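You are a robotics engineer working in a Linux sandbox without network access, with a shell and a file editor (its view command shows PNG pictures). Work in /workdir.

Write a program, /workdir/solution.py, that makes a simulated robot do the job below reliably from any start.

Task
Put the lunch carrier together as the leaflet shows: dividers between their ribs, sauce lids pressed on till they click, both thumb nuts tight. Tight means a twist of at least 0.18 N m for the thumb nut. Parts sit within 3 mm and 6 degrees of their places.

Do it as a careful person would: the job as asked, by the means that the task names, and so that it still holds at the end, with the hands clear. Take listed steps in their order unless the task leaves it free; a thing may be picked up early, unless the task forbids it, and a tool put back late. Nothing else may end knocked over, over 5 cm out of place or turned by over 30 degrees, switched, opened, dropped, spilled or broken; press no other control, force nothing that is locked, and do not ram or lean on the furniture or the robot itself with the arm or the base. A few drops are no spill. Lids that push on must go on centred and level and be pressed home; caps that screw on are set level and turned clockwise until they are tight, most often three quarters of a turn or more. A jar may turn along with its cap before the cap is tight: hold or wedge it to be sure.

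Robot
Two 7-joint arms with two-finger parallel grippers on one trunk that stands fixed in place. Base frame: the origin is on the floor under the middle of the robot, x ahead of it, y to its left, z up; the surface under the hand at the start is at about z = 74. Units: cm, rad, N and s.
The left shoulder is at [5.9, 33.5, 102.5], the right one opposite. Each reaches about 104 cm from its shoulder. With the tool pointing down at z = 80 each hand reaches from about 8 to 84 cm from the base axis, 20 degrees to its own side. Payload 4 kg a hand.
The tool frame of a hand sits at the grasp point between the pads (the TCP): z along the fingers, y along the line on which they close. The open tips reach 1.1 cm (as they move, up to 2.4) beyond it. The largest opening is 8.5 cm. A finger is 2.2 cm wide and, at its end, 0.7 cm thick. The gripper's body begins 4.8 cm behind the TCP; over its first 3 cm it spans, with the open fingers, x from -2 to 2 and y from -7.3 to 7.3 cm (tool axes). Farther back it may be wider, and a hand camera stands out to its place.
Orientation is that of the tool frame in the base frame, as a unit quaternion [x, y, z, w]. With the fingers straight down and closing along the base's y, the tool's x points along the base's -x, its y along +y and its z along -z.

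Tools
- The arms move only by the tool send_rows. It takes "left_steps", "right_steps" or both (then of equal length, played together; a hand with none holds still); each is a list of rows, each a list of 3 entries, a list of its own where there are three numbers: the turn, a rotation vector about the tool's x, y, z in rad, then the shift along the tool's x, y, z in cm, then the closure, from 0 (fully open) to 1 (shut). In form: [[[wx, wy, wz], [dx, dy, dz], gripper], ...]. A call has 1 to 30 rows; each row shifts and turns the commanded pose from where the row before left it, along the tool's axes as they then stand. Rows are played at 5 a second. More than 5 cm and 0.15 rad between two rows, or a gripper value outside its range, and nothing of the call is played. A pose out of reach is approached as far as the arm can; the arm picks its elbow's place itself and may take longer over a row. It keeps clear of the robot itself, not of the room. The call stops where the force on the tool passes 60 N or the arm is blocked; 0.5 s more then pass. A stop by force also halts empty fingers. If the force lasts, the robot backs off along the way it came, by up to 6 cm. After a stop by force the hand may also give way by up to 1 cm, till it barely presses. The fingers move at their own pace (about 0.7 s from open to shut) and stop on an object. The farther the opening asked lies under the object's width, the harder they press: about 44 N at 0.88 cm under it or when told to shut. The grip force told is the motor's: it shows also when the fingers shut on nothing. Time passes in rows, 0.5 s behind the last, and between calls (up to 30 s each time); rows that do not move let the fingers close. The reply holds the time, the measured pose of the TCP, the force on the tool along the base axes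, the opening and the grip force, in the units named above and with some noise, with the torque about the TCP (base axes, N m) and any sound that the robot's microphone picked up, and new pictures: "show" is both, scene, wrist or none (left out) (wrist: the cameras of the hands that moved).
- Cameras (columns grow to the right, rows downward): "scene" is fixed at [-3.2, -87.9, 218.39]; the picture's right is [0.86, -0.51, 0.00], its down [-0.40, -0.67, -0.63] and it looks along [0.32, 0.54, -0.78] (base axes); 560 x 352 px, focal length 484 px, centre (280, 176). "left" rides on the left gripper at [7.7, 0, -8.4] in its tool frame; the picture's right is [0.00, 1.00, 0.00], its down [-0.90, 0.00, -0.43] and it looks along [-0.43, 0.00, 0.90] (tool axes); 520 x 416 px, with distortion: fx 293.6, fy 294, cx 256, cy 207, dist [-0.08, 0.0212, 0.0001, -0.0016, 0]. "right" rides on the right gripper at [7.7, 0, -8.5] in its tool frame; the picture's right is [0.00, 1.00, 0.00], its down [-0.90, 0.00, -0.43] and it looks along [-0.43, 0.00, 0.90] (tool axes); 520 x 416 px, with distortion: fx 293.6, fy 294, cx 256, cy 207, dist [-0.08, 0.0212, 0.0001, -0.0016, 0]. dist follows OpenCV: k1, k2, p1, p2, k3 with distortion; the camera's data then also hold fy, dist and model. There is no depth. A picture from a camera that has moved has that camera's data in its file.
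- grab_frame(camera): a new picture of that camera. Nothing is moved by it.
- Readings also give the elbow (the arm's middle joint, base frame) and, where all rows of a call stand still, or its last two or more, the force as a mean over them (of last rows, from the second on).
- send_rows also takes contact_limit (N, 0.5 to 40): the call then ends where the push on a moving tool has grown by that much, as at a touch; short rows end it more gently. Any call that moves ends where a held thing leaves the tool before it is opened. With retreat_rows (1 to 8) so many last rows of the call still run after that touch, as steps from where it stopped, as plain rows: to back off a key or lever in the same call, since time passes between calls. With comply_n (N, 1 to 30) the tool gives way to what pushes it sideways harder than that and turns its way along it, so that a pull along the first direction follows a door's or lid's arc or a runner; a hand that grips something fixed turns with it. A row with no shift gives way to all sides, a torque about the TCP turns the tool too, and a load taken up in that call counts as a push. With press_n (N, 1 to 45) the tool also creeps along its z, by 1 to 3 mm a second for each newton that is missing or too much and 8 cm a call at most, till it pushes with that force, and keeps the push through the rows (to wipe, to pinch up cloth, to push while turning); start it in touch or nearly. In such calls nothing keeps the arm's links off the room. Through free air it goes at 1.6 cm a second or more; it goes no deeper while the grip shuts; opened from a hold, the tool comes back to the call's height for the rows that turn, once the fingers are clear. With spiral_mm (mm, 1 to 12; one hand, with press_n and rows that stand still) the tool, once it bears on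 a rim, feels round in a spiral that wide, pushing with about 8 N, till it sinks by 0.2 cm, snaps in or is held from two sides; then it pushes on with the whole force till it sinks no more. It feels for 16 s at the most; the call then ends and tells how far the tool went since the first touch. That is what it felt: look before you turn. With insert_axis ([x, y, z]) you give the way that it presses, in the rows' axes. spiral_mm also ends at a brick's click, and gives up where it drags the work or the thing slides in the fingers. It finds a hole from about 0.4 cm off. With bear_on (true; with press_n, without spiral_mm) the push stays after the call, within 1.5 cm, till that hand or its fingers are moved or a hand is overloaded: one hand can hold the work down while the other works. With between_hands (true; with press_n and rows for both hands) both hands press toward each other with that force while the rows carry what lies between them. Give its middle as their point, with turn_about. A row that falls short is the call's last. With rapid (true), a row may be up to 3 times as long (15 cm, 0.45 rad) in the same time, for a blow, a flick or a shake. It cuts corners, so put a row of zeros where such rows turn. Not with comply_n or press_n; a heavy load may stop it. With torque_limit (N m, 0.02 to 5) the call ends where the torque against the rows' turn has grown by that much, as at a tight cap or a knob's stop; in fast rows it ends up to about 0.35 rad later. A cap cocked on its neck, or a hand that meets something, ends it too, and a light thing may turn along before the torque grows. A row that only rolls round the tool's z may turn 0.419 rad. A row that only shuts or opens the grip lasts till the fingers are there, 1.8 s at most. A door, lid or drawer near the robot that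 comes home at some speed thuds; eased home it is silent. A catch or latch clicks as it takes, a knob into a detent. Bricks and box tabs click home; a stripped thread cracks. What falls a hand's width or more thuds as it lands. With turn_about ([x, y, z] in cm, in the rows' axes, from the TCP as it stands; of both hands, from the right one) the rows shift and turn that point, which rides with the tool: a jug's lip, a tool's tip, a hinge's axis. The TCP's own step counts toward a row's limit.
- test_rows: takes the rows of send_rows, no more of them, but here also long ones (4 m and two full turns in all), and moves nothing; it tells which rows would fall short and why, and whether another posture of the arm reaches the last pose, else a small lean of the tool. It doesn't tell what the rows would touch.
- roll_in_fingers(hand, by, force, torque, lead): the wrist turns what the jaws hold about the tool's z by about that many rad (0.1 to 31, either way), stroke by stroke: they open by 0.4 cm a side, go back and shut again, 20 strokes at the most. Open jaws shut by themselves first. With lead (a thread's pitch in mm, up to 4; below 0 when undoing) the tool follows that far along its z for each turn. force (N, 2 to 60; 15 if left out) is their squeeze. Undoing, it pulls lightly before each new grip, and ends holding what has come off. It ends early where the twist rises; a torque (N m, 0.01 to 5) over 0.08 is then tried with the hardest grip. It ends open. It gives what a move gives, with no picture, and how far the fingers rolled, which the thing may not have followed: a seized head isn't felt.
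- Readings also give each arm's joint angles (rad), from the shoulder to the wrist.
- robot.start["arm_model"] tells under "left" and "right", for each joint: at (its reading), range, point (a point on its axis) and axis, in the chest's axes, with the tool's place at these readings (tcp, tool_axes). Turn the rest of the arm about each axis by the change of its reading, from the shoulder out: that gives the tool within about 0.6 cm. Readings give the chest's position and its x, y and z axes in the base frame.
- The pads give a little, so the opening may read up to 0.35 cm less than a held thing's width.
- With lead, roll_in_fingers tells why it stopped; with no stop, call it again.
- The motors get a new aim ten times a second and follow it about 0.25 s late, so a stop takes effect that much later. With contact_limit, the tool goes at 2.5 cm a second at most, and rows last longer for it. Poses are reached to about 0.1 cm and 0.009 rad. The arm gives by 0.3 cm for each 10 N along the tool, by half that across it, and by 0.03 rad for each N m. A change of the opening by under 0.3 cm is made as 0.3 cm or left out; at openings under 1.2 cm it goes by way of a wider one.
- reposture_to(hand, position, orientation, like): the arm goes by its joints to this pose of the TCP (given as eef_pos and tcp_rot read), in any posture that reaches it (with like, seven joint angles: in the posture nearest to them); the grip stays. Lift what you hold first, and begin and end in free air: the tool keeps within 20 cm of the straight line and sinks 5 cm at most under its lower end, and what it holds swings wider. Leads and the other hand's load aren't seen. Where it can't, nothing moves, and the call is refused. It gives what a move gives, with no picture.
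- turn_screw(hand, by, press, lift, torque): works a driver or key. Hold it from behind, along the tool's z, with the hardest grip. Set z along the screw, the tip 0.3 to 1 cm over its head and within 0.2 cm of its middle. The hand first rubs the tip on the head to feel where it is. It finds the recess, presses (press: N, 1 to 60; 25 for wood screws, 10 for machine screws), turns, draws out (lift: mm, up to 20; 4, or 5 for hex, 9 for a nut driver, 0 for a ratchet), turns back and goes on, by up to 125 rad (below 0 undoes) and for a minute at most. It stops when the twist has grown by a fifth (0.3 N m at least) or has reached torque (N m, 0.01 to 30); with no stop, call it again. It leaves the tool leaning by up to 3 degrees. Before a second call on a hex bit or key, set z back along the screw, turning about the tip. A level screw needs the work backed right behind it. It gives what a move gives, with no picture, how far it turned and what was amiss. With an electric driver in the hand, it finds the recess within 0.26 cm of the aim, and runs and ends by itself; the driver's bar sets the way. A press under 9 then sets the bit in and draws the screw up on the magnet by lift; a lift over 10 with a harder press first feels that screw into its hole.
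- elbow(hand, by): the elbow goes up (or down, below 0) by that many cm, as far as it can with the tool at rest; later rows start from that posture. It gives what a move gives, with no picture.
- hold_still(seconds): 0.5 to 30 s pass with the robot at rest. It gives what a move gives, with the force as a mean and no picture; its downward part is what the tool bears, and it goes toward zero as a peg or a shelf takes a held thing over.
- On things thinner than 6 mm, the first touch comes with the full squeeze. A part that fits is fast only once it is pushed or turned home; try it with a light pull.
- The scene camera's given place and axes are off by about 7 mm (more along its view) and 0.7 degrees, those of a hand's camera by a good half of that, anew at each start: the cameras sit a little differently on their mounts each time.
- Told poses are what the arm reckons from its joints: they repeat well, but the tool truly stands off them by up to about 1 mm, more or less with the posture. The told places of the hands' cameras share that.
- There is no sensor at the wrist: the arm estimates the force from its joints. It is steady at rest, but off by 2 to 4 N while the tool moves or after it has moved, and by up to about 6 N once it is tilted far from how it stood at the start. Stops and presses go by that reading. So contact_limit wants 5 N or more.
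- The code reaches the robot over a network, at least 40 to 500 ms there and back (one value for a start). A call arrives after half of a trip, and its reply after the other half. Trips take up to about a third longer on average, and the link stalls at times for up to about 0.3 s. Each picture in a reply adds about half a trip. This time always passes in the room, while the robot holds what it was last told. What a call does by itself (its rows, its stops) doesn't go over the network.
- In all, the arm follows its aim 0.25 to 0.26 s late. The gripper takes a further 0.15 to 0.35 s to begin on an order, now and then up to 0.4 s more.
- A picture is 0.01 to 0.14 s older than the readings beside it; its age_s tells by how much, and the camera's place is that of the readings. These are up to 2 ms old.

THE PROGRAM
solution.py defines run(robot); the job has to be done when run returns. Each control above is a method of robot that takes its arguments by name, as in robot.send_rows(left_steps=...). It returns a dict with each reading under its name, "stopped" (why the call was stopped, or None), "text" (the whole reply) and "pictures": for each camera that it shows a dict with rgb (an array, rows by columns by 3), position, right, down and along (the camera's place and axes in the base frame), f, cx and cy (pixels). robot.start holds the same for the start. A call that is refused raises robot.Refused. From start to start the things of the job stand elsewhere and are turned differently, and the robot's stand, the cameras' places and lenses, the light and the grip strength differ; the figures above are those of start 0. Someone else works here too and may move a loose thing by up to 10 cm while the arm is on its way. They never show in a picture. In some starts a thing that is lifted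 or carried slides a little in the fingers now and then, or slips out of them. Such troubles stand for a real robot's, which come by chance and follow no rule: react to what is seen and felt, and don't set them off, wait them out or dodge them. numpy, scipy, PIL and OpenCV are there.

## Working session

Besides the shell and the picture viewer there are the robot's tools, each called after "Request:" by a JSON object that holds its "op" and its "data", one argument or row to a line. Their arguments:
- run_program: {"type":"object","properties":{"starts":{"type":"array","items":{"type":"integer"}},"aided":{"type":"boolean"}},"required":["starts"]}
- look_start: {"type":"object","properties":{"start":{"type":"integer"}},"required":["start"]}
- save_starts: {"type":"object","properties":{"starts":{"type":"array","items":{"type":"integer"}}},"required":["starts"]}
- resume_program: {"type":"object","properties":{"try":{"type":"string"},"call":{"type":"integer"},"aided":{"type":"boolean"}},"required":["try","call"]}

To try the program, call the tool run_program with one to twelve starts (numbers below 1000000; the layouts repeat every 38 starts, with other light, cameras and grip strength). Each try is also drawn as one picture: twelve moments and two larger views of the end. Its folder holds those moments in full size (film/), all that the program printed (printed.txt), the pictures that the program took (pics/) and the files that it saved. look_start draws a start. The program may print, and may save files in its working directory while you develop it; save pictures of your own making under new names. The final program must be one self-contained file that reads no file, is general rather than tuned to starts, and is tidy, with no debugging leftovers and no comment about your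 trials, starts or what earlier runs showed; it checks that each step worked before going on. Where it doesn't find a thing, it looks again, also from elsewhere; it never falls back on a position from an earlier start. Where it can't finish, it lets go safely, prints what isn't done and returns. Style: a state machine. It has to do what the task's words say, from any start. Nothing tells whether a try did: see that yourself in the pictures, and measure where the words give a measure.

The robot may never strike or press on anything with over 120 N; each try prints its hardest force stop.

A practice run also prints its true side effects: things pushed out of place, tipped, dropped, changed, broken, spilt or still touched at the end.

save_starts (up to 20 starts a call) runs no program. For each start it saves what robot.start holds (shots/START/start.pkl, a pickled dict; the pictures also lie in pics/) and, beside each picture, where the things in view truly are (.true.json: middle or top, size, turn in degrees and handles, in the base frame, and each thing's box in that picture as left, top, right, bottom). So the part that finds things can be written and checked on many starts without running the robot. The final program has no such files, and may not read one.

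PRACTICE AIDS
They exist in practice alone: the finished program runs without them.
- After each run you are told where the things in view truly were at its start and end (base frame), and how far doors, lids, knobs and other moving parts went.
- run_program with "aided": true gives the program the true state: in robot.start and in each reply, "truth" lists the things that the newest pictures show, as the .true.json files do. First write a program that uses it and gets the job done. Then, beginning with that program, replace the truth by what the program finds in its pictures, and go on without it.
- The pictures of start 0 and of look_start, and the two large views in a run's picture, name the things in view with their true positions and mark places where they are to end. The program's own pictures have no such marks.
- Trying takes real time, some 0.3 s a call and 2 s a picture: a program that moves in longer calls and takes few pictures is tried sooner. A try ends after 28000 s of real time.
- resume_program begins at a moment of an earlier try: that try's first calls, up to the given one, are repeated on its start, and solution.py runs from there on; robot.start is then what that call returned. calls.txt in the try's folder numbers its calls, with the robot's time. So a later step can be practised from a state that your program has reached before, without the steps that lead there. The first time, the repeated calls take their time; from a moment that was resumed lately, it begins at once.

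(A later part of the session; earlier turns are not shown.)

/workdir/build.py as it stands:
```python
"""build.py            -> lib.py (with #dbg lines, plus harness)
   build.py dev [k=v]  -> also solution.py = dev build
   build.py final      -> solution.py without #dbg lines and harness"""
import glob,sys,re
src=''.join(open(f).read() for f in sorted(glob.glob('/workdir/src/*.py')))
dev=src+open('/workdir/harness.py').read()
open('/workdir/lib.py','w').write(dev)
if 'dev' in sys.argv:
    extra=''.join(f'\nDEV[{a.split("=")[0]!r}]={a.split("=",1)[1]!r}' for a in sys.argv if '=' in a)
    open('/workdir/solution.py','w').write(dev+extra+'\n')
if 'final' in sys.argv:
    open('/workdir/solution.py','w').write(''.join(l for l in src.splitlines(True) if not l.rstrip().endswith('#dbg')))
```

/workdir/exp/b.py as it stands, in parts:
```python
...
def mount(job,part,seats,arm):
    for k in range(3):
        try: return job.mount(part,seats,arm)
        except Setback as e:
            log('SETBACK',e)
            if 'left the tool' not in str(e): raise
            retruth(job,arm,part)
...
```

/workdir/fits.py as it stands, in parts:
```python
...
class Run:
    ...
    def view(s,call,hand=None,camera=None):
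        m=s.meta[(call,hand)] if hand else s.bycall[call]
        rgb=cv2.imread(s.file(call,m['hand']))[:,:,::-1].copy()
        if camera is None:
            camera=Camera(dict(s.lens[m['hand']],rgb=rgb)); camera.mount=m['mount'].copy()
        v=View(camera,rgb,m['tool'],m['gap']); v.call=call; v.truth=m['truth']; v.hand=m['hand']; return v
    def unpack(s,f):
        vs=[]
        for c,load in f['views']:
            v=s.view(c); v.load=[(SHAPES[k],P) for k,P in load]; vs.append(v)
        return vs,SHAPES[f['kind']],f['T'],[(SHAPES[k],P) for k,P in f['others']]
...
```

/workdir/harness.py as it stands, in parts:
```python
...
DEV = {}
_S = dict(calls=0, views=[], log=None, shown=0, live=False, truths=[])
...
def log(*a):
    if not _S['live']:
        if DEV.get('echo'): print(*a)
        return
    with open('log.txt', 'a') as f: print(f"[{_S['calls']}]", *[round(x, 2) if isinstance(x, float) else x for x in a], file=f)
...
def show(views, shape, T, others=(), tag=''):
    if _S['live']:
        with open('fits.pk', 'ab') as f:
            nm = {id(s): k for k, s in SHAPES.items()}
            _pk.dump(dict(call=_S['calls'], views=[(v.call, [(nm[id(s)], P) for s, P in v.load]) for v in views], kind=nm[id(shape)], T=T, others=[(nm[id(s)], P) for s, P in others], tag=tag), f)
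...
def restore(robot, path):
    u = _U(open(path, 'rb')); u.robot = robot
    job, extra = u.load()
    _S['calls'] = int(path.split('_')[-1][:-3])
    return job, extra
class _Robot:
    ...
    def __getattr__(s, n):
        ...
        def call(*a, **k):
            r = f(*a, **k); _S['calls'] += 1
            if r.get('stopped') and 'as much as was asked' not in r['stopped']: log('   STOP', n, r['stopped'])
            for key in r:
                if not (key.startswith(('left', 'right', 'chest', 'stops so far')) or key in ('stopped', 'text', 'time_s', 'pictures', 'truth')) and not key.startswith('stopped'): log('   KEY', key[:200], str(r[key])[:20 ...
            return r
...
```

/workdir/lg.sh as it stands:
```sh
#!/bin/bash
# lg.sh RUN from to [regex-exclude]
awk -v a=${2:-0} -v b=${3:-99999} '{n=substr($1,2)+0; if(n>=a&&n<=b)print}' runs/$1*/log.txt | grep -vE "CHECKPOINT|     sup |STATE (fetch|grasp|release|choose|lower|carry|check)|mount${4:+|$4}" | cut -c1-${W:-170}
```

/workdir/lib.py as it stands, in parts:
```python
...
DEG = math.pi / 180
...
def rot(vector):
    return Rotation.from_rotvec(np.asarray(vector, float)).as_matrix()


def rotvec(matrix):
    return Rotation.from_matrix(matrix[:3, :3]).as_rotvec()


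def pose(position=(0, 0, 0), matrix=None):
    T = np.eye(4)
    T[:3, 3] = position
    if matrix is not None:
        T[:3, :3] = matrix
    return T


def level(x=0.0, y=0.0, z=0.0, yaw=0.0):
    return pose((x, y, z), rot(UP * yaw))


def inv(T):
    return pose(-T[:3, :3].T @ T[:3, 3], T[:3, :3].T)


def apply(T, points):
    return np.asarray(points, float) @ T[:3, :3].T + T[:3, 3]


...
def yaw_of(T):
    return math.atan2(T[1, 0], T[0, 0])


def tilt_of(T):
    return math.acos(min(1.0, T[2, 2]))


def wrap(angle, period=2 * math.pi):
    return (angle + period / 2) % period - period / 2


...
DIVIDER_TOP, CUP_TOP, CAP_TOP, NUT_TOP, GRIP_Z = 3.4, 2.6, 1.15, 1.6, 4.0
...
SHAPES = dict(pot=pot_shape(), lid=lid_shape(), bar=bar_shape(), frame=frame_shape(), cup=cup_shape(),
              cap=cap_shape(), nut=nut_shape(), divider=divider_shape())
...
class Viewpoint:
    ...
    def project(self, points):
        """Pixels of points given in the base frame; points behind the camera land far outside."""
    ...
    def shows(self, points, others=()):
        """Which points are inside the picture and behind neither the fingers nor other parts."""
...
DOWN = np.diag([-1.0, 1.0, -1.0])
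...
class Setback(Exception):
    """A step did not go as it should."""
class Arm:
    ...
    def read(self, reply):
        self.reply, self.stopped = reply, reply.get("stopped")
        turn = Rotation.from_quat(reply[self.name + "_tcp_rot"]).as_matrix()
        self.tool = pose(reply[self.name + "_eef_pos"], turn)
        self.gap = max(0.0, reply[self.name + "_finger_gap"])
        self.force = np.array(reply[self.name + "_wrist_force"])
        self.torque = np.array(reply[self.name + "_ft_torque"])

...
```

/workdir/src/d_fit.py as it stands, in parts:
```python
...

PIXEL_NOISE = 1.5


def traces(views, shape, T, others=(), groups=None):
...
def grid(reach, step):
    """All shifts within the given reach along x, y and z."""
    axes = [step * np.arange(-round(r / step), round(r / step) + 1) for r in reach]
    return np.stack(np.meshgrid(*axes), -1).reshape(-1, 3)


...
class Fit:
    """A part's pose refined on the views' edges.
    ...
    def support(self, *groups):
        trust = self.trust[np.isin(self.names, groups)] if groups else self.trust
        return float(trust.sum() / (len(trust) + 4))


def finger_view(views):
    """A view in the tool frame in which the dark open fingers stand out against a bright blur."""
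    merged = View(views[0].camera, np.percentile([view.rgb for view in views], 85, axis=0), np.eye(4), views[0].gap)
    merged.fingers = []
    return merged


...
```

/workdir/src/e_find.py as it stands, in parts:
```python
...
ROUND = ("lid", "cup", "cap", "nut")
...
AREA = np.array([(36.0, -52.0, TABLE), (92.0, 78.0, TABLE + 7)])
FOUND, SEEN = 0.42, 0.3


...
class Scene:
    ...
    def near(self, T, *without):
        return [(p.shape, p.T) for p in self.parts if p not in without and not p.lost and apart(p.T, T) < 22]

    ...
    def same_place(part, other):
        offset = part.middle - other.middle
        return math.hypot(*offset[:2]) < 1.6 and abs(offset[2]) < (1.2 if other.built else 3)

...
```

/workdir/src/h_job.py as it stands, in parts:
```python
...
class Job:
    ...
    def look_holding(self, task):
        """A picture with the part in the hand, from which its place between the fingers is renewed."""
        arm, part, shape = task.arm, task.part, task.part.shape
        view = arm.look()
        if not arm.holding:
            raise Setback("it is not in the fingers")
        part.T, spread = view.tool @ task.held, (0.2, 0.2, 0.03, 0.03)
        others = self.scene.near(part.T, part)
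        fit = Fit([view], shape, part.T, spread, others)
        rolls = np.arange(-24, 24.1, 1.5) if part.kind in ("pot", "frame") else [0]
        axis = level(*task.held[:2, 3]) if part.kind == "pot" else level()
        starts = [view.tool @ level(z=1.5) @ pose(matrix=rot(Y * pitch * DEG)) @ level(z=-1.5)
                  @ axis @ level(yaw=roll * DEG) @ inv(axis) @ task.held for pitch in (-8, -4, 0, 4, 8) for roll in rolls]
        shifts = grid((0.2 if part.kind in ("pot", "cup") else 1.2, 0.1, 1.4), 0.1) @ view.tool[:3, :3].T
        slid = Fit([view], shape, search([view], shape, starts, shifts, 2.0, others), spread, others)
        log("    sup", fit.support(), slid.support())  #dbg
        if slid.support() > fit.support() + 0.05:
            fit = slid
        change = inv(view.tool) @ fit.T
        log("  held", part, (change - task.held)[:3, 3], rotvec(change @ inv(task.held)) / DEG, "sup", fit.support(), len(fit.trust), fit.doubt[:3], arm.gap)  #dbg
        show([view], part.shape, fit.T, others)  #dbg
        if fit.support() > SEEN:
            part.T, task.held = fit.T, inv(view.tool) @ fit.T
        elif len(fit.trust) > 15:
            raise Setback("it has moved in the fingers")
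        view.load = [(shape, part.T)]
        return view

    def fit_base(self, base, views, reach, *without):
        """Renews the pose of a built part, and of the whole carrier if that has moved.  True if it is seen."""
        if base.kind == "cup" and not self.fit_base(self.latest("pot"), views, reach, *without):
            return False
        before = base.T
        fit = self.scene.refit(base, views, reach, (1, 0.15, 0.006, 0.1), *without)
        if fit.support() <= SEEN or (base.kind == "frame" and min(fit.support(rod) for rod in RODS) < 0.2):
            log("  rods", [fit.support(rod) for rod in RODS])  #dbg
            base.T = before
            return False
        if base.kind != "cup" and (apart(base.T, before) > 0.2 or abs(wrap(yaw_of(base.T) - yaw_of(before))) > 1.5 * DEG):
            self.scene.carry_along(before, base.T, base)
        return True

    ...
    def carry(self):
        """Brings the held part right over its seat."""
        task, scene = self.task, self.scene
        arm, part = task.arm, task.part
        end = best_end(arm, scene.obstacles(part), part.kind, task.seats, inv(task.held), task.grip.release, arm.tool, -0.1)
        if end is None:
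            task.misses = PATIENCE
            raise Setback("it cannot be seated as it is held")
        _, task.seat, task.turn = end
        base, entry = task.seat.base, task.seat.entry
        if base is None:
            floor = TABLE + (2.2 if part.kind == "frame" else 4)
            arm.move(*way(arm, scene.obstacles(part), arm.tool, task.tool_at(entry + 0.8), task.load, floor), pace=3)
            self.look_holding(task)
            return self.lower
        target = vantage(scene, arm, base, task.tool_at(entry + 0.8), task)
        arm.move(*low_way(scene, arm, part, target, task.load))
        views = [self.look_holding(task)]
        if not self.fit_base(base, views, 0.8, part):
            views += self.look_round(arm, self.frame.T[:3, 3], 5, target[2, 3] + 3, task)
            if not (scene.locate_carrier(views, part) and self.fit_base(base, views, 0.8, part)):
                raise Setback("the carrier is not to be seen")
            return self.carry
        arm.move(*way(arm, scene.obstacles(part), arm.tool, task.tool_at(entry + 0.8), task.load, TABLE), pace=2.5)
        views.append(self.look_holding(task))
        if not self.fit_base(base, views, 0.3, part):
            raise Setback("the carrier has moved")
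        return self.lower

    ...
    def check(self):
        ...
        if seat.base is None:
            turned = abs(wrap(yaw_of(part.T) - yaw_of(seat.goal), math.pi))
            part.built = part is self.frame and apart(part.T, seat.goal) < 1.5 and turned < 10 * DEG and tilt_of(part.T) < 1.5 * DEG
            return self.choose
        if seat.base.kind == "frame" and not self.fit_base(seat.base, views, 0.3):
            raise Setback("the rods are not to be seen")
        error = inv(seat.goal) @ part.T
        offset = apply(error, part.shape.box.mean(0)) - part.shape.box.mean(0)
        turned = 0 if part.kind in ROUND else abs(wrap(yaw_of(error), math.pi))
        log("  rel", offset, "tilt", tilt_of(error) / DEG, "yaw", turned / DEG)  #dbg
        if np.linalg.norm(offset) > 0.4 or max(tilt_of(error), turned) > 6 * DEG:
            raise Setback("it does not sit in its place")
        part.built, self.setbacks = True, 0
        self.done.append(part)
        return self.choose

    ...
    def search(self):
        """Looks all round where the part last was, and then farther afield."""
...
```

View /workdir/v/m.png

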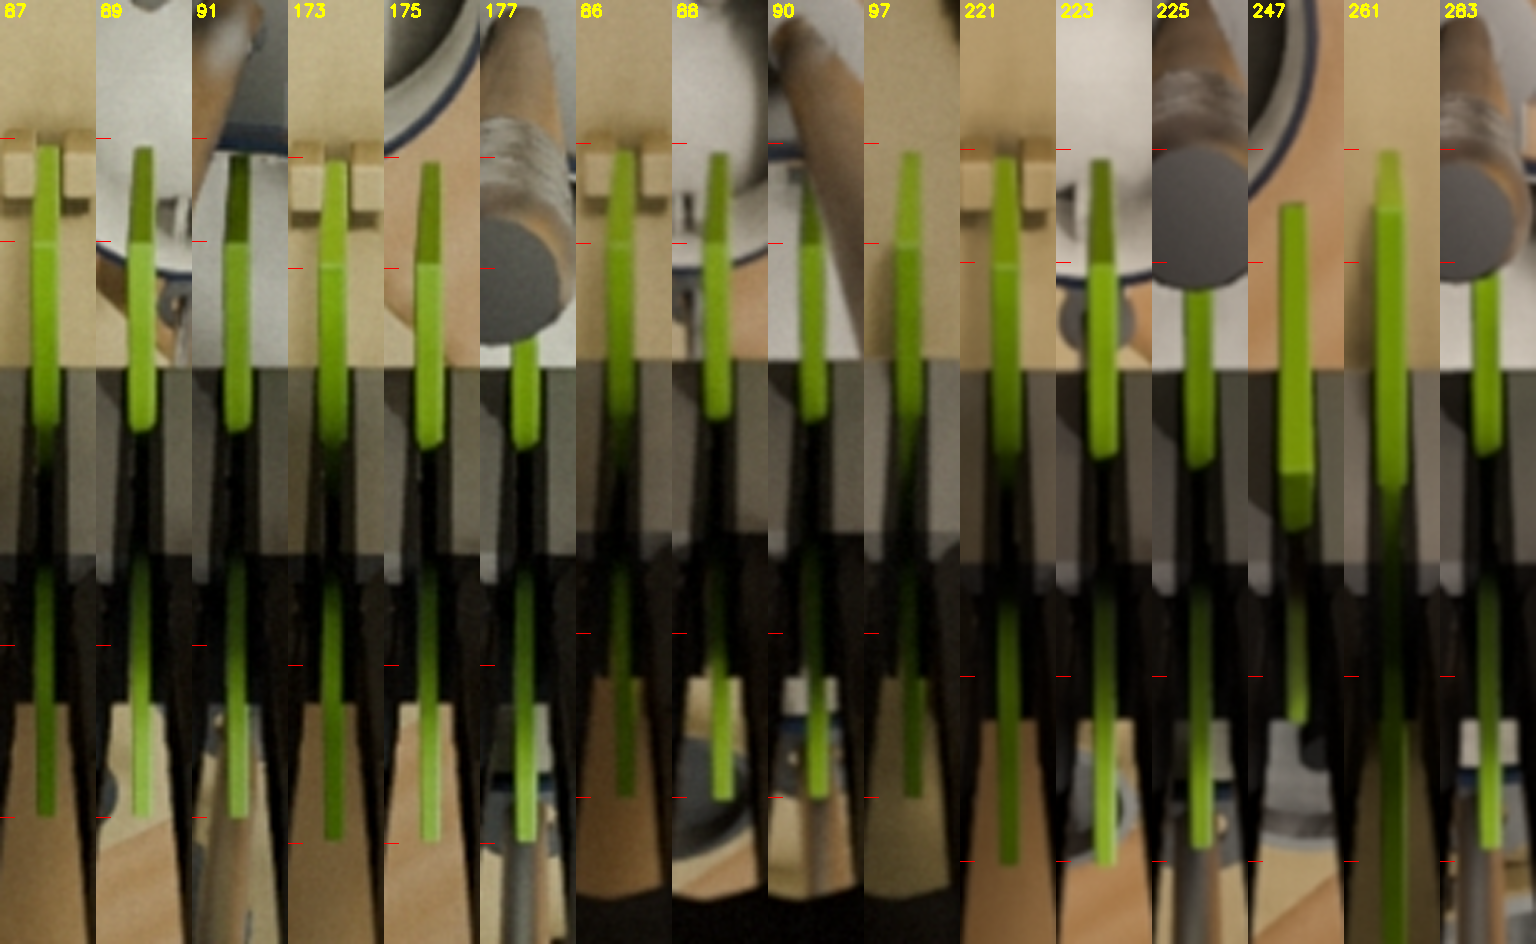

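```bash
cd /workdir && export OMP_NUM_THREADS=1 && python - <<'E'
import re
p='src/d_fit.py'; s=open(p).read()
s=s.replace('''def finger_view(views):''','''def slid(held, x, z, pitch):
    """A part's pose in the hand after a slide and a turn between the pads."""
    return level(x, 0, z + 1.5) @ pose(matrix=rot(Y * pitch)) @ level(z=-1.5) @ held


def find_held(view, kind, held, others):
    """A held part's pose in the hand, or None if the picture doesn't bear out any."""
    shape, spread = SHAPES[kind], (0.2, 0.2, 0.03, 0.03)
    fit = Fit([view], shape, view.tool @ held, spread, others)
    axis = level(*held[:2, 3]) if kind == "pot" else level()
    rolls = np.arange(-24, 24.1, 1.5) if kind in ("pot", "frame") else [0]
    starts = [view.tool @ slid(axis @ level(yaw=roll * DEG) @ inv(axis) @ held, 0, 0, pitch * DEG)
              for pitch in (-8, -4, 0, 4, 8) for roll in rolls]
    shifts = grid((0.2 if kind in ("pot", "cup") else 1.2, 0.1, 1.4), 0.1) @ view.tool[:3, :3].T
    other = Fit([view], shape, search([view], shape, starts, shifts, 2.0, others), spread, others)
    log("     sup", fit.support(), other.support(), len(fit.trust), len(other.trust))  #dbg
    if other.support() > fit.support() + 0.07:
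        fit = other
    show([view], shape, fit.T, others)  #dbg
    if fit.support() > SEEN:
        return inv(view.tool) @ fit.T
    return held if len(fit.trust) < 15 else None


def find_held_divider(view, held, others):
    """The same for a divider, which the camera sees edge on.

    Its corners show as the two ends of a green streak and as a change of shade along it.
    """
    corners = np.array([(x * (4.87 - 0.1 * (z == 0)), 0, z) for x in (-1, 1) for z in (0, DIVIDER_TOP)])
    pixels = view.project(apply(view.tool @ held, corners))
    column = round(pixels[:, 0].mean())
    band = cv2.blur(view.lab[:, column - 12:column + 13], (3, 1))
    light, red, _ = band[np.arange(len(band)), band[..., 1].argmin(1)].T
    green = -red > 5 + 0.14 * light
    rows = np.flatnonzero(np.convolve(green, np.ones(9), "same") * green > 4.5)
    if len(rows) < 20:
        return None
    ends = np.array([rows[0] - 0.5, rows[-1] + 0.5])
    tip = apply(view.tool @ held, corners[pixels[:, 1].argmin()] + np.outer((-0.5, 0, 0.5), Y))
    usable = np.array([view.shows(tip, others).all(), True])
    log("     ends", ends - (pixels[:, 1].min(), pixels[:, 1].max()), usable)  #dbg
    if np.abs(ends - (pixels[:, 1].min(), pixels[:, 1].max()))[usable].max() < 2.2:
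        return held
    shade = np.abs(np.gradient(light)) * (np.convolve(green, np.ones(9), "same") > 8.5)
    shade = np.minimum(cv2.dilate(shade, np.ones((3, 1))).ravel() / 2.5, 1.0)
    shifts, best = grid((1.6, 0, 1.6), 0.04), (12.0, None)
    for pitch in np.arange(-25, 25.1) * DEG:
        points = apply(slid(held, 0, 0, pitch), corners)
        seen = view.project(apply(view.tool, points + shifts[:, None]))[..., 1]
        inner = seen[:, np.linalg.norm(points - view.camera.mount[:3, 3], axis=1).argmin()]
        cost = ((np.stack([seen.min(1), seen.max(1)], 1) - ends) ** 2).sum(1) + (shifts ** 2).sum(1) / 0.5 \\
            + abs(pitch) / (4 * DEG) - 4 * np.interp(inner, np.arange(len(shade)), shade)
        if cost.min() < best[0]:
            best = cost.min(), slid(held, *shifts[cost.argmin(), ::2], pitch)
    return best[1] if usable.all() else None


def finger_view(views):''')
s=s.replace("PIXEL_NOISE = 1.5\n","PIXEL_NOISE = 1.5\nFOUND, SEEN = 0.42, 0.3\n")
open(p,'w').write(s)
p='src/e_find.py'; s=open(p).read()
s=s.replace("FOUND, SEEN = 0.42, 0.3\n","")
s=s.replace('''        offset = part.middle - other.middle
''','''        if other.kind in ("pot", "frame") and part.kind in ("divider", "cup", "cap", "nut"):
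            return False
        offset = part.middle - other.middle
''')
open(p,'w').write(s)
p='src/h_job.py'; s=open(p).read()
a=s.index('        part.T, spread = view.tool @ task.held'); b=s.index('    def fit_base')
s=s[:a]+'''        part.T = view.tool @ task.held
        others = self.scene.near(part.T, part)
        if part.kind == "divider":
            held = find_held_divider(view, task.held, others)
        else:
            held = find_held(view, part.kind, task.held, others)
        if held is None:
            raise Setback("it has moved in the fingers")
        log("  held", part, (held - task.held)[:3, 3], rotvec(held @ inv(task.held)) / DEG, arm.gap)  #dbg
        part.T, task.held = view.tool @ held, held
        view.load = [(part.shape, part.T)]
        return view

'''+s[b:]
s=s.replace("arm, part, shape = task.arm, task.part, task.part.shape\n        view","arm, part = task.arm, task.part\n        view")
s=s.replace('''        turned = 0 if part.kind in ROUND else abs(wrap(yaw_of(error), math.pi))
''','''        offset[0] *= part.kind != "divider"  # the ribs hide its ends, and the pot's wall leaves it no room that way
        turned = 0 if part.kind in ROUND else abs(wrap(yaw_of(error), math.pi))
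''')
open(p,'w').write(s)
p='harness.py'; s=open(p).read()
s=s.replace("""            if r.get('stopped') and 'as much as was asked' not in r['stopped']: log('   STOP', n, r['stopped'])
""","""            h = k.get('hand') or ('left' if 'left_steps' in k else 'right')
            if r.get('stopped') and 'as much as was asked' not in r['stopped']: log('   STOP', n, r['stopped'])
            with open('moves.txt', 'a') as o: print(f"[{_S['calls']}]", n, h, len(k.get(h + '_steps', [])), {x: y for x, y in k.items() if 'steps' not in x and x != 'hand'}, r[h + '_eef_pos'], 'F', r[h + '_wrist_force'], 'T', r[h + '_ft_torque'], 'gap', r[h + '_finger_gap'], r[h + '_grasp_force'], r.get('stopped') or '', '|', ' '.join(l for l in r['text'].splitlines() if not l.startswith(('left', 'right', 'chest', 'time_s', 'stop', 'truth'))), file=o)
""")
open(p,'w').write(s)
E
cat > exp/r.py <<'E'
def main(robot):
    job,_=restore(robot,'/workdir/runs/'+DEV['ck'].replace(':','/ck_')+'.pk')
    for arm in job.arms: arm.read(robot.start)
    job.setbacks=0
    job.run(getattr(job,DEV['state']))
E
python build.py && cat > t7.py <<'E'
from fits import *
lib.DEV['echo']=1
for run,calls in (('014_start1',(87,89,91,173,175,177)),('014_start35',(86,88,90,97)),('014_start2',(221,223,225,235,237,247,249,254,261,279,281,283,293,297))):
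    r=Run(run)
    for c in calls:
        v=r.view(c); f=[f for f in r.fits if f['call']==c and f['kind']=='divider'][0]
        H=inv(v.tool)@f['T']
        if c in (87,173,86,221,279): first=H
        N=find_held_divider(v,first,r.unpack(f)[3])
        t=[t for t in v.truth if 'divider' in t['name']]; t=min(t,key=lambda t:np.linalg.norm(np.array(t['centre'])-v.tool[:3,3]))
        est=apply(N if N is not None else first,(0,0,1.7)); 
        print(run,c,None if N is None else (round(rotvec(N@inv(first))[1]/DEG,1)),'est',est,'true',apply(inv(v.tool),t['centre']),'tilt',t.get('tilt'),round(tilt_of(v.tool@pose(matrix=DOWN))/DEG,1))
E
python t7.py | paste - -
```

```text
     ends [-0.1  -0.62] [ True  True]	014_start1 87 0.0 est [-1.414 -0.001  2.543] true [-1.433 -0.006  2.504] tilt 0 0.3
     ends [ 0.9  -0.62] [ True  True]	014_start1 89 0.0 est [-1.414 -0.001  2.543] true [-1.492  0.003  2.464] tilt 5 4.6
     ends [2.9  0.38] [False  True]	014_start1 91 0.0 est [-1.414 -0.001  2.543] true [-1.496 -0.027  2.413] tilt 5 4.6
     ends [-0.795 -0.517] [ True  True]	014_start1 173 0.0 est [-1.568 -0.007  2.215] true [-1.517 -0.004  2.19 ] tilt 0 0.4
     ends [ 0.205 -0.517] [ True  True]	014_start1 175 0.0 est [-1.568 -0.007  2.215] true [-1.575  0.045  2.156] tilt 0 0.3
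     ends [52.205  0.483] [False  True]	014_start1 177 0.0 est [-1.568 -0.007  2.215] true [-1.612  0.013  2.133] tilt 7 7.3
     ends [ 0.517 -0.64 ] [ True  True]	014_start35 86 0.0 est [-1.495 -0.017  2.587] true [-1.555  0.003  2.473] tilt 0 0.2
     ends [1.517 2.36 ] [ True  True]	014_start35 88 -1.0 est [-1.554 -0.017  2.561] true [-1.485  0.055  2.542] tilt 5 4.8
     ends [14.517  0.36 ] [False  True]	014_start35 90 0.0 est [-1.495 -0.017  2.587] true [-1.444 -0.013  2.472] tilt 10 9.1
     ends [ 1.517 -0.64 ] [ True  True]	014_start35 97 0.0 est [-1.495 -0.017  2.587] true [-1.51   0.037  2.544] tilt 15 15.3
     ends [ 0.407 -0.177] [ True  True]	014_start2 221 0.0 est [-1.528  0.002  2.185] true [-1.518  0.011  2.121] tilt 0 0.1
     ends [1.407 0.823] [ True  True]	014_start2 223 0.0 est [-1.528  0.002  2.185] true [-1.464 -0.011  2.105] tilt 0 0.3
     ends [39.407 -4.177] [False  True]	014_start2 225 None est [-1.528  0.002  2.185] true [-1.553  0.048  2.135] tilt 11 7.6
     ends [ 2.407 -3.177] [ True  True]	014_start2 235 1.0 est [-1.716  0.002  2.411] true [-1.512  0.018  2.053] tilt 11 8.2
     ends [ 2.407 -8.177] [False  True]	014_start2 237 None est [-1.528  0.002  2.185] true [-1.543 -0.005  2.111] tilt 16 9.4
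     ends [ 14.407 -42.177] [ True  True]	014_start2 247 25.0 est [-1.855  0.002  2.806] true [-1.394  0.001  2.355] tilt 34 8.6
     ends [ 21.407 -45.177] [False  True]	014_start2 249 None est [-1.528  0.002  2.185] true [-1.374  0.03   2.381] tilt 35 8.8
     ends [ 11.407 -30.177] [ True  True]	014_start2 254 20.0 est [-1.802  0.002  2.506] true [-1.446 -0.021  2.045] tilt 36 15.5
     ends [-0.593 24.823] [ True  True]	014_start2 261 -8.0 est [-1.128  0.002  1.325] true [-1.031  0.019  1.16 ] tilt 6 15.2
     ends [ 0.768 -1.162] [ True  True]	014_start2 279 0.0 est [-1.502  0.005  2.291] true [-1.442 -0.01   2.259] tilt 0 0.1
     ends [0.768 0.838] [ True  True]	014_start2 281 0.0 est [-1.502  0.005  2.291] true [-1.477  0.061  2.262] tilt 0 0.4
     ends [36.768 -2.162] [False  True]	014_start2 283 0.0 est [-1.502  0.005  2.291] true [-1.508  0.07   2.257] tilt 10 8.3
     ends [  1.768 -18.162] [ True  True]	014_start2 293 11.0 est [-1.564  0.005  2.523] true [-1.401  0.011  2.283] tilt 27 15.9
     ends [  1.768 -18.162] [ True  True]	014_start2 297 11.0 est [-1.564  0.005  2.523] true [-1.429  0.01   2.307] tilt 27 15.9
```

```bash
cd /workdir && sed -i 's/x \* (4.87 - 0.1 \* (z == 0))/x * (4.87 - 0.13 * (z == 0))/' src/d_fit.py && python build.py dev script=r ck=014_start1:186 state=check
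```

```text
(no output)
```

Request:
{"op": "resume_program", "data": {
  "try": "014_start1",
  "call": 186,
  "aided": true
}}

```text
start 1: the program ran to its end; ended at 1001 s after 309 calls; force stops 0; side effects: vianda nut1 is still touched; picture: runs/015_start1/film.png
truly, at the start (base frame, cm): lunch carrier frame middle [67.6, 13.7, 83.8], turned 11.0 degrees; blue enamel pot middle [70.6, 35.2, 77.5], turned -52.0 degrees; steel pot lid middle [72.8, -6.5, 75.6], turned -93.0 degrees; pot divider middle [61.6, -20.4, 76.5], turned -93.0 degrees; white enamel pot middle [49.8, 55.2, 77.5], turned 44.0 degrees; steel pot lid middle [70.2, -21.3, 75.6], turned -116.0 degrees; pot divider middle [56.1, -20.1, 76.5], turned -93.0 degrees; red enamel pot middle [77.5, 50.5, 77.5], turned 170.0 degrees; steel pot lid middle [59.1, -5.8, 75.6], turned -93.0 degrees; yellow sauce cup middle [58.3, 40.2, 76.1], turned -97.0 degrees; orange sauce cup middle [57.4, 33.1, 76.1], turned -97.0 degrees; handle bar middle [49.0, -6.8, 77.2], turned -93.0 degrees; yellow sauce lid middle [50.0, 34.0, 75.4], turned 173.0 degrees; thumb nut middle [49.2, -19.3, 75.6], turned 177.0 degrees; orange sauce lid middle [50.9, 41.2, 75.4], turned 173.0 degrees; thumb nut middle [48.9, -25.1, 75.6], turned 177.0 degrees
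truly, at the end (base frame, cm): lunch carrier frame middle [49.9, 11.2, 83.8], turned -45.0 degrees; blue enamel pot middle [49.9, 11.2, 77.2], turned -45.0 degrees; steel pot lid middle [50.0, 11.2, 90.9], turned -108.0 degrees; white enamel pot middle [49.9, 11.2, 83.0], turned 135.0 degrees; steel pot lid middle [49.9, 11.2, 85.2], turned -89.0 degrees; red enamel pot middle [50.0, 11.2, 88.7], turned 135.0 degrees; steel pot lid middle [50.0, 11.3, 79.4], turned -78.0 degrees; yellow sauce cup middle [51.7, 9.4, 87.7], turned -79.0 degrees; orange sauce cup middle [48.3, 12.9, 87.7], turned -77.0 degrees; handle bar middle [49.9, 11.2, 94.2], turned -44.0 degrees; yellow sauce lid middle [51.7, 9.4, 89.1], turned -125.0 degrees; thumb nut middle [49.2, -19.3, 75.6], turned 177.0 degrees; orange sauce lid middle [48.3, 12.9, 89.2], turned -83.0 degrees; thumb nut middle [45.5, 15.7, 94.9], turned 23.0 degrees; enamel pot board middle [63.3, 43.7, 74.4], turned -97.0 degrees; pot lid board middle [62.5, -13.4, 75.1], turned -93.0 degrees
Setback with the lid: the fingers met something
Setback with the red pot: it slipped out of the fingers
Setback with the orange cap: it slipped out of the fingers
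Setback with the nut: it has moved in the fingers
Traceback (most recent call last):
  File "solution.py", line 1866, in run
    g = dict(globals()); exec(open('/workdir/exp/' + DEV['script'] + '.py').read(), g); g['main'](robot)
                                                                                        ~~~~~~~~~^^^^^^^
  File "<string>", line 5, in main
  File "solution.py", line 1380, in run
    state = state()
  File "solution.py", line 1668, in screw
    raise NotImplementedError
NotImplementedError
```

```bash
cd /workdir && ./lg.sh 015_start1 186 500 "refit (white|blue|frame|red)|candid|ends|held (lid|red)" | head -150
```

```text
[191]   refit divider 49.73,11.35,80.54 yaw 134.5 tilt 0.3 moved [-0.16  0.14 -0.19] sup 0.7 88 [0.06 0.09 0.14]
[191]   rel [ 0.   -0.    0.08] tilt 0.34 yaw 0.52
[191] ==  lid right 4.15 0.00,0.00,2.96 yaw -75.0 tilt 0.0 to 49.91,11.14,84.36 yaw 135.0 tilt 0.0
[193]   refit lid 70.16,-21.30,74.71 yaw -3.0 tilt 0.4 moved [0.02 0.   0.05] sup 0.79 136 [0.03 0.02 0.06]
[195]   refit lid 70.14,-21.30,74.73 yaw -3.0 tilt 0.4 moved [-0.02 -0.    0.03] sup 0.77 272 [0.01 0.01 0.03]
[198] SETBACK the fingers met something
[198] STATE recover lid 403.4
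[200] STATE search lid 406.6
[206]   located lid 70.62,-18.27,74.70 yaw 3.0 tilt 0.7 0.73
[206] ==  lid right 4.23 0.00,0.00,2.96 yaw -90.0 tilt 0.0 to 49.91,11.14,84.36 yaw 135.0 tilt 0.0
[208]   refit lid 70.62,-18.28,74.74 yaw 3.0 tilt 0.4 moved [ 0.   -0.01  0.04] sup 0.78 136 [0.03 0.01 0.06]
[210]   refit lid 70.62,-18.30,74.77 yaw 3.0 tilt 0.5 moved [ 0.   -0.01  0.02] sup 0.68 272 [0.01 0.01 0.03]
[213]   at grasp [0.01 0.01 0.01] gap 1.99 29.0
[220]   settled [ 0.01 -0.03  1.66] [-0.13 -0.28  0.15] [ 0.6 -1.1  0.1]
[222]   seated [-0.01  0.   -0.12] [-0.3  0.   3.2]
[229]   refit lid 49.80,11.27,84.31 yaw 29.5 tilt 0.4 moved [ 0.01 -0.02  0.03] sup 0.67 271 [0.01 0.01 0.03]
[229]   rel [-0.    0.01 -0.09] tilt 0.41 yaw 0.0
[229] ==  red pot left 4.94 0.00,5.15,5.77 yaw 0.0 tilt 0.0 to 49.90,11.15,86.07 yaw -45.0 tilt 0.0
[238]   at grasp [-0.03 -0.03  0.09] gap 0.44 26.7
[241]    STOP send_rows stopped in row 9 (left hand): the held thing left the tool; the commanded pose is now the measured one
[241] SETBACK it slipped out of the fingers
[241] STATE recover red pot 499.1
[243] STATE search red pot 502.2
[249]   located red pot 71.46,33.51,74.76 yaw 151.7 tilt 0.2 0.67
[249] ==  red pot left 4.36 0.00,5.15,5.77 yaw 0.0 tilt 0.0 to 49.90,11.15,86.07 yaw -45.0 tilt 0.0
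[256]   at grasp [ 0.02 -0.05  0.06] gap 0.44 26.3
[263]   settled [0.03 0.01 3.16] [-0.02 -0.    0.15] [-0.5 -0.2  1.1]
[265]   seated [ 0.02 -0.02 -0.14] [-1.5 -0.3  2. ]
[272]   rel [ 0.05  0.03 -0.03] tilt 0.19 yaw 0.25
[272] ==  yellow cup left 4.07 -1.15,1.15,3.28 yaw 45.0 tilt 0.0 to 51.64,9.45,86.31 yaw 134.8 tilt 0.0
[274]   refit yellow cup 58.32,40.24,74.75 yaw -3.0 tilt 1.1 moved [ 0.03 -0.04  0.07] sup 0.54 88 [0.05 0.05 0.13]
[276]   refit yellow cup 58.33,40.25,74.67 yaw -3.0 tilt 0.5 moved [ 0.01  0.01 -0.08] sup 0.54 178 [0.03 0.03 0.05]
[279]   at grasp [-0.03 -0.04  0.03] gap 0.61 27.9
[281]   held yellow cup [-0.07 -0.04  0.01] [ 0.01 -0.76  0.  ] 0.61
[283]   held yellow cup [ 0.   -0.   -0.03] [ 0.4  -0.59  0.01] 0.61
[285]   held yellow cup [ 0.02 -0.    0.  ] [0.11 0.33 0.  ] 0.61
[290]   settled [-0.03 -0.01  0.84] [ 0.1  -0.05  0.11] [1.1 0.8 1.2]
[292]   seated [ 0.05 -0.02  0.  ] [-0.6  0.7  8.7]
[299]   refit yellow cup 51.67,9.42,86.42 yaw 14.4 tilt 1.3 moved [ 0.02 -0.02  0.1 ] sup 0.55 166 [0.03 0.03 0.04]
[299]   rel [-0.06  0.02  0.1 ] tilt 1.31 yaw 0.0
[299] ==  orange cup left 4.54 1.57,-0.42,3.28 yaw 75.0 tilt 0.0 to 48.24,12.88,86.31 yaw 134.7 tilt 0.0
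[301]   refit orange cup 57.41,33.06,74.73 yaw -2.8 tilt 0.9 moved [ 0.04 -0.01  0.04] sup 0.65 88 [0.05 0.04 0.12]
[303]   refit orange cup 57.42,33.10,74.74 yaw -2.8 tilt 0.2 moved [0.01 0.04 0.01] sup 0.57 178 [0.03 0.03 0.05]
[306]   at grasp [-0.03 -0.04 -0.01] gap 0.61 27.3
[308]   held orange cup [ 0.03  0.04 -0.01] [-0.2  -0.64  0.  ] 0.61
[310]   held orange cup [-0.01  0.01  0.  ] [ 0.06 -0.31  0.  ] 0.61
[312]   held orange cup [ 0.02  0.02 -0.01] [-0.37 -0.22 -0.  ] 0.61
[317]   settled [ 0.03 -0.1   0.72] [ 0.33  0.02 -0.29] [-0.1 -0.4  1.5]
[319]   seated [0.03 0.03 0.05] [-0.7  0.2  8.6]
[326]   refit orange cup 48.28,12.92,86.31 yaw 14.4 tilt 0.9 moved [-0.03 -0.   -0.06] sup 0.47 178 [0.03 0.03 0.04]
[326]   rel [ 0.01 -0.02 -0.01] tilt 0.94 yaw 0.0
[326] ==  yellow cap left 4.59 0.08,0.29,2.57 yaw 75.0 tilt 0.0 to 51.62,9.40,88.50 yaw 14.4 tilt 0.0
[328]   refit yellow cap 49.98,34.05,74.75 yaw -3.0 tilt 0.3 moved [ 0.03 -0.01  0.1 ] sup 0.64 56 [0.06 0.03 0.14]
[330]   refit yellow cap 50.04,34.00,74.61 yaw -3.0 tilt 2.7 moved [ 0.06 -0.05 -0.14] sup 0.53 113 [0.04 0.03 0.06]
[333]   at grasp [-0.03  0.    0.05] gap 4.12 19.6
[335]   held yellow cap [-0.04  0.   -0.08] [ 0.18 -0.47  0.  ] 4.12
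[337]   held yellow cap [-0.01 -0.    0.01] [ 0.18 -0.01  0.  ] 4.12
[337]   refit yellow cup 51.69,9.43,86.46 yaw 14.4 tilt 1.4 moved [0.01 0.01 0.05] sup 0.56 89 [0.03 0.03 0.09]
[339]   held yellow cap [ 0.01 -0.03 -0.04] [ 0.46 -0.93 -0.  ] 4.12
[339]   refit yellow cup 51.67,9.42,86.53 yaw 14.3 tilt 1.4 moved [-0.02 -0.02  0.07] sup 0.51 122 [0.02 0.02 0.05]
[344]   settled [-0.07  0.    0.91] [ 0.1  -0.21  0.2 ] [ 0.1 -0.8  2.1]
[346]   seated [ 0.02 -0.01  0.  ] [0.5 0.  5. ]
[348] STATE press yellow cap 711.8
[351]   touch [ 0.07 -0.04 -0.02] [-0.7  0.5  9.1]
[352]   press 12 [ 0.12 -0.02 -0.03] [-0.1 -0.2 12.1] 
[353]    KEY heard snap
[353]   press 22 [ 0.18 -0.07 -0.19] [-2.5  2.1 21.6] 
[354]   press 32 [ 0.21 -0.06 -0.21] [-5.   3.5 31.5] 
[355]   short [-0.08  0.02 -1.74] time_s: 724.1
[361]   refit yellow cap 51.65,9.46,88.43 yaw 14.3 tilt 3.0 moved [ 0.04  0.07 -0.18] sup 0.55 106 [0.02 0.03 0.05]
[361]   rel [ 0.08  0.08 -0.18] tilt 2.99 yaw 0.0
[361] ==  orange cap left 10.76 -0.39,-0.39,2.82 yaw 45.0 tilt 22.0 to 48.31,12.89,88.39 yaw 14.4 tilt 0.0
[363]   refit orange cap 50.79,41.18,74.74 yaw 2.9 tilt 8.1 moved [ 0.08 -0.02  0.2 ] sup 0.46 55 [0.07 0.04 0.16]
[365]   refit orange cap 50.86,41.19,74.76 yaw 2.8 tilt 4.9 moved [0.07 0.01 0.01] sup 0.52 113 [0.03 0.03 0.05]
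[368]   at grasp [-0.09  0.    0.05] gap 4.16 16.6
[370]   held orange cap [-0.18 -0.04  0.19] [ 2.11 -4.83 -0.78] 4.16
[371]    STOP send_rows stopped in row 12 (left hand): the held thing left the tool; the commanded pose is now the measured one
[371]    KEY heard thud
[371] SETBACK it slipped out of the fingers
[371] STATE recover orange cap 758.4
[373] STATE search orange cap 761.5
[379]   located orange cap 52.04,31.38,74.55 yaw 2.8 tilt 8.5 0.68
[379] ==  orange cap left 10.76 -0.39,-0.39,2.82 yaw 45.0 tilt 22.0 to 48.31,12.89,88.39 yaw 14.4 tilt 0.0
[382]   refit orange cap 52.11,31.36,74.71 yaw 3.5 tilt 7.2 moved [ 0.07 -0.02  0.16] sup 0.51 58 [0.06 0.04 0.15]
[384]   refit orange cap 52.17,31.36,74.67 yaw 3.7 tilt 4.7 moved [ 0.06  0.   -0.04] sup 0.5 115 [0.04 0.03 0.06]
[387]   at grasp [-0.    0.01  0.02] gap 4.16 16.7
[389]   held orange cap [-0.41 -0.03  0.38] [ 0.79 -7.48 -0.25] 4.16
[392]   held orange cap [ 0.4  -0.   -0.57] [ 0.9   3.45 -0.27] 4.16
[392]   refit orange cup 48.27,12.94,86.49 yaw 14.0 tilt 0.9 moved [-0.    0.01  0.18] sup 0.48 90 [0.02 0.04 0.09]
[394]   held orange cap [-0.01 -0.01  0.03] [ 0.01 -0.92 -0.03] 4.16
[394]   refit orange cup 48.29,12.95,86.48 yaw 13.7 tilt 0.9 moved [ 0.02  0.01 -0.  ] sup 0.38 139 [0.02 0.03 0.05]
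[399]   settled [0.03 0.06 0.9 ] [ 0.14  0.17 -0.05] [ 0.  -1.4  1.6]
[402]   seated [0.01 0.   0.03] [0.4 0.3 9.4]
[404] STATE press orange cap 831.6
[408]    KEY heard snap
[408]   touch [-0.01  0.08  0.06] [1.1 1.1 2.4]
[409]   press 12 [0.07 0.06 0.02] [-0.2  1.5 11.8] 
[410]   press 22 [0.12 0.04 0.01] [-3.2  2.7 21.6] 
[411]   press 32 [ 0.11  0.04 -0.02] [-3.6  2.9 31.2] asp_force: 0.1
[412]   short [-0.06 -0.06 -1.52] time_s: 845.6
[418]   refit orange cap 48.23,12.89,88.60 yaw 13.7 tilt 3.1 moved [-0.09 -0.02  0.04] sup 0.54 113 [0.02 0.03 0.04]
[418]   rel [-0.06  0.02  0.04] tilt 3.12 yaw 0.0
[418] ==  lid right 4.67 0.00,0.00,2.96 yaw -90.0 tilt 0.0 to 50.00,11.14,90.23 yaw 135.2 tilt 0.0
[421]   refit lid 72.80,-6.41,74.73 yaw -0.0 tilt 0.4 moved [ 0.04  0.01 -0.01] sup 0.78 136 [0.03 0.01 0.06]
[423]   refit lid 72.79,-6.41,74.75 yaw -0.0 tilt 0.6 moved [-0.02 -0.    0.02] sup 0.74 272 [0.01 0.01 0.03]
[427]   at grasp [ 0.   -0.    0.03] gap 1.99 29.1
[435]   settled [-0.02  0.02  1.64] [0.16 0.04 0.05] [0.4 0.2 0. ]
[437]   seated [ 0.01  0.02 -0.15] [-0.1 -1.2  2.8]
[444]   refit lid 49.94,11.24,90.04 yaw -14.7 tilt 0.4 moved [-0.03  0.02  0.03] sup 0.69 263 [0.01 0.01 0.02]
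[444]   rel [ 0.05 -0.01 -0.12] tilt 0.39 yaw 0.0
[444] ==  bar right 3.46 0.00,0.00,5.28 yaw 180.0 tilt 0.0 to 49.89,11.16,91.83 yaw -45.0 tilt 0.0
[446]   refit bar 48.91,-6.71,74.70 yaw 86.9 tilt 0.3 moved [-0.05 -0.02 -0.04] sup 0.55 105 [0.04 0.02 0.11]
[448]   refit bar 48.93,-6.71,74.70 yaw 87.0 tilt 0.2 moved [ 0.01 -0.    0.01] sup 0.59 225 [0.02 0.02 0.05]
[452]   at grasp [ 0.02 -0.02  0.02] gap 1.55 28.7
[454]   held bar [-0.02 -0.03  0.09] [ 0.16 -0.34 -0.4 ] 1.55
[456]   held bar [-0.02 -0.01  0.03] [-0.72 -0.01  0.59] 1.55
[458]   held bar [-0.01 -0.04 -0.  ] [0.68 0.16 0.3 ] 1.55
[460]   settled [-0.    0.01  2.11] [-0.03  0.23  0.24] [-0.1 -0.7  0.4]
[462]   seated [-0.03  0.01 -0.22] [-1.5 -1.1  0.1]
[469]   refit bar 49.88,11.26,91.71 yaw 136.0 tilt 0.6 moved [0.05 0.04 0.12] sup 0.62 218 [0.02 0.02 0.04]
[469]   rel [-0.05  0.02 -0.09] tilt 0.62 yaw 0.71
[469] ==  nut right 3.34 0.00,0.00,2.83 yaw -75.0 tilt 0.0 to 45.19,15.86,92.17 yaw -44.7 tilt 0.0
[471]   refit nut 48.73,-25.08,74.64 yaw 3.0 tilt 5.8 moved [0.06 0.03 0.04] sup 0.57 54 [0.09 0.04 0.22]
[473]   refit nut 48.76,-25.09,74.67 yaw 3.3 tilt 4.0 moved [ 0.03 -0.    0.03] sup 0.61 108 [0.04 0.04 0.06]
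[477]   at grasp [ 0.02 -0.    0.03] gap 2.39 28.8
[479]   held nut [-0.14 -0.02  0.  ] [-0.02  0.38  0.  ] 2.39
[481]   held nut [-0.02 -0.01  0.03] [-0.01  0.07  0.  ] 2.39
[481]   rods [0.4447389017575843, 0.1750051079150735]
[483]   held nut [ 0.01  0.01 -0.01] [ 0.09  0.02 -0.  ] 2.39
[485]   held nut [-0.01 -0.    0.01] [-0.05  0.06  0.  ] 2.39
[487] SETBACK it has moved in the fingers
[487] STATE recover nut 988.3
[491]   held nut [-0.03  0.01  0.03] [-0.03  0.15  0.  ] 2.39
[493]   held nut [-0.01  0.01  0.02] [-0.02  0.17  0.  ] 2.39
[495]   settled [ 0.03 -0.02  1.7 ] [ 0.05  0.01 -0.17] [ 0.3 -0.9  1.5]
[495] STATE screw nut 1001.2
[495] Traceback (most recent call last):
[495] END real 1175.19 cpu 61.48
```

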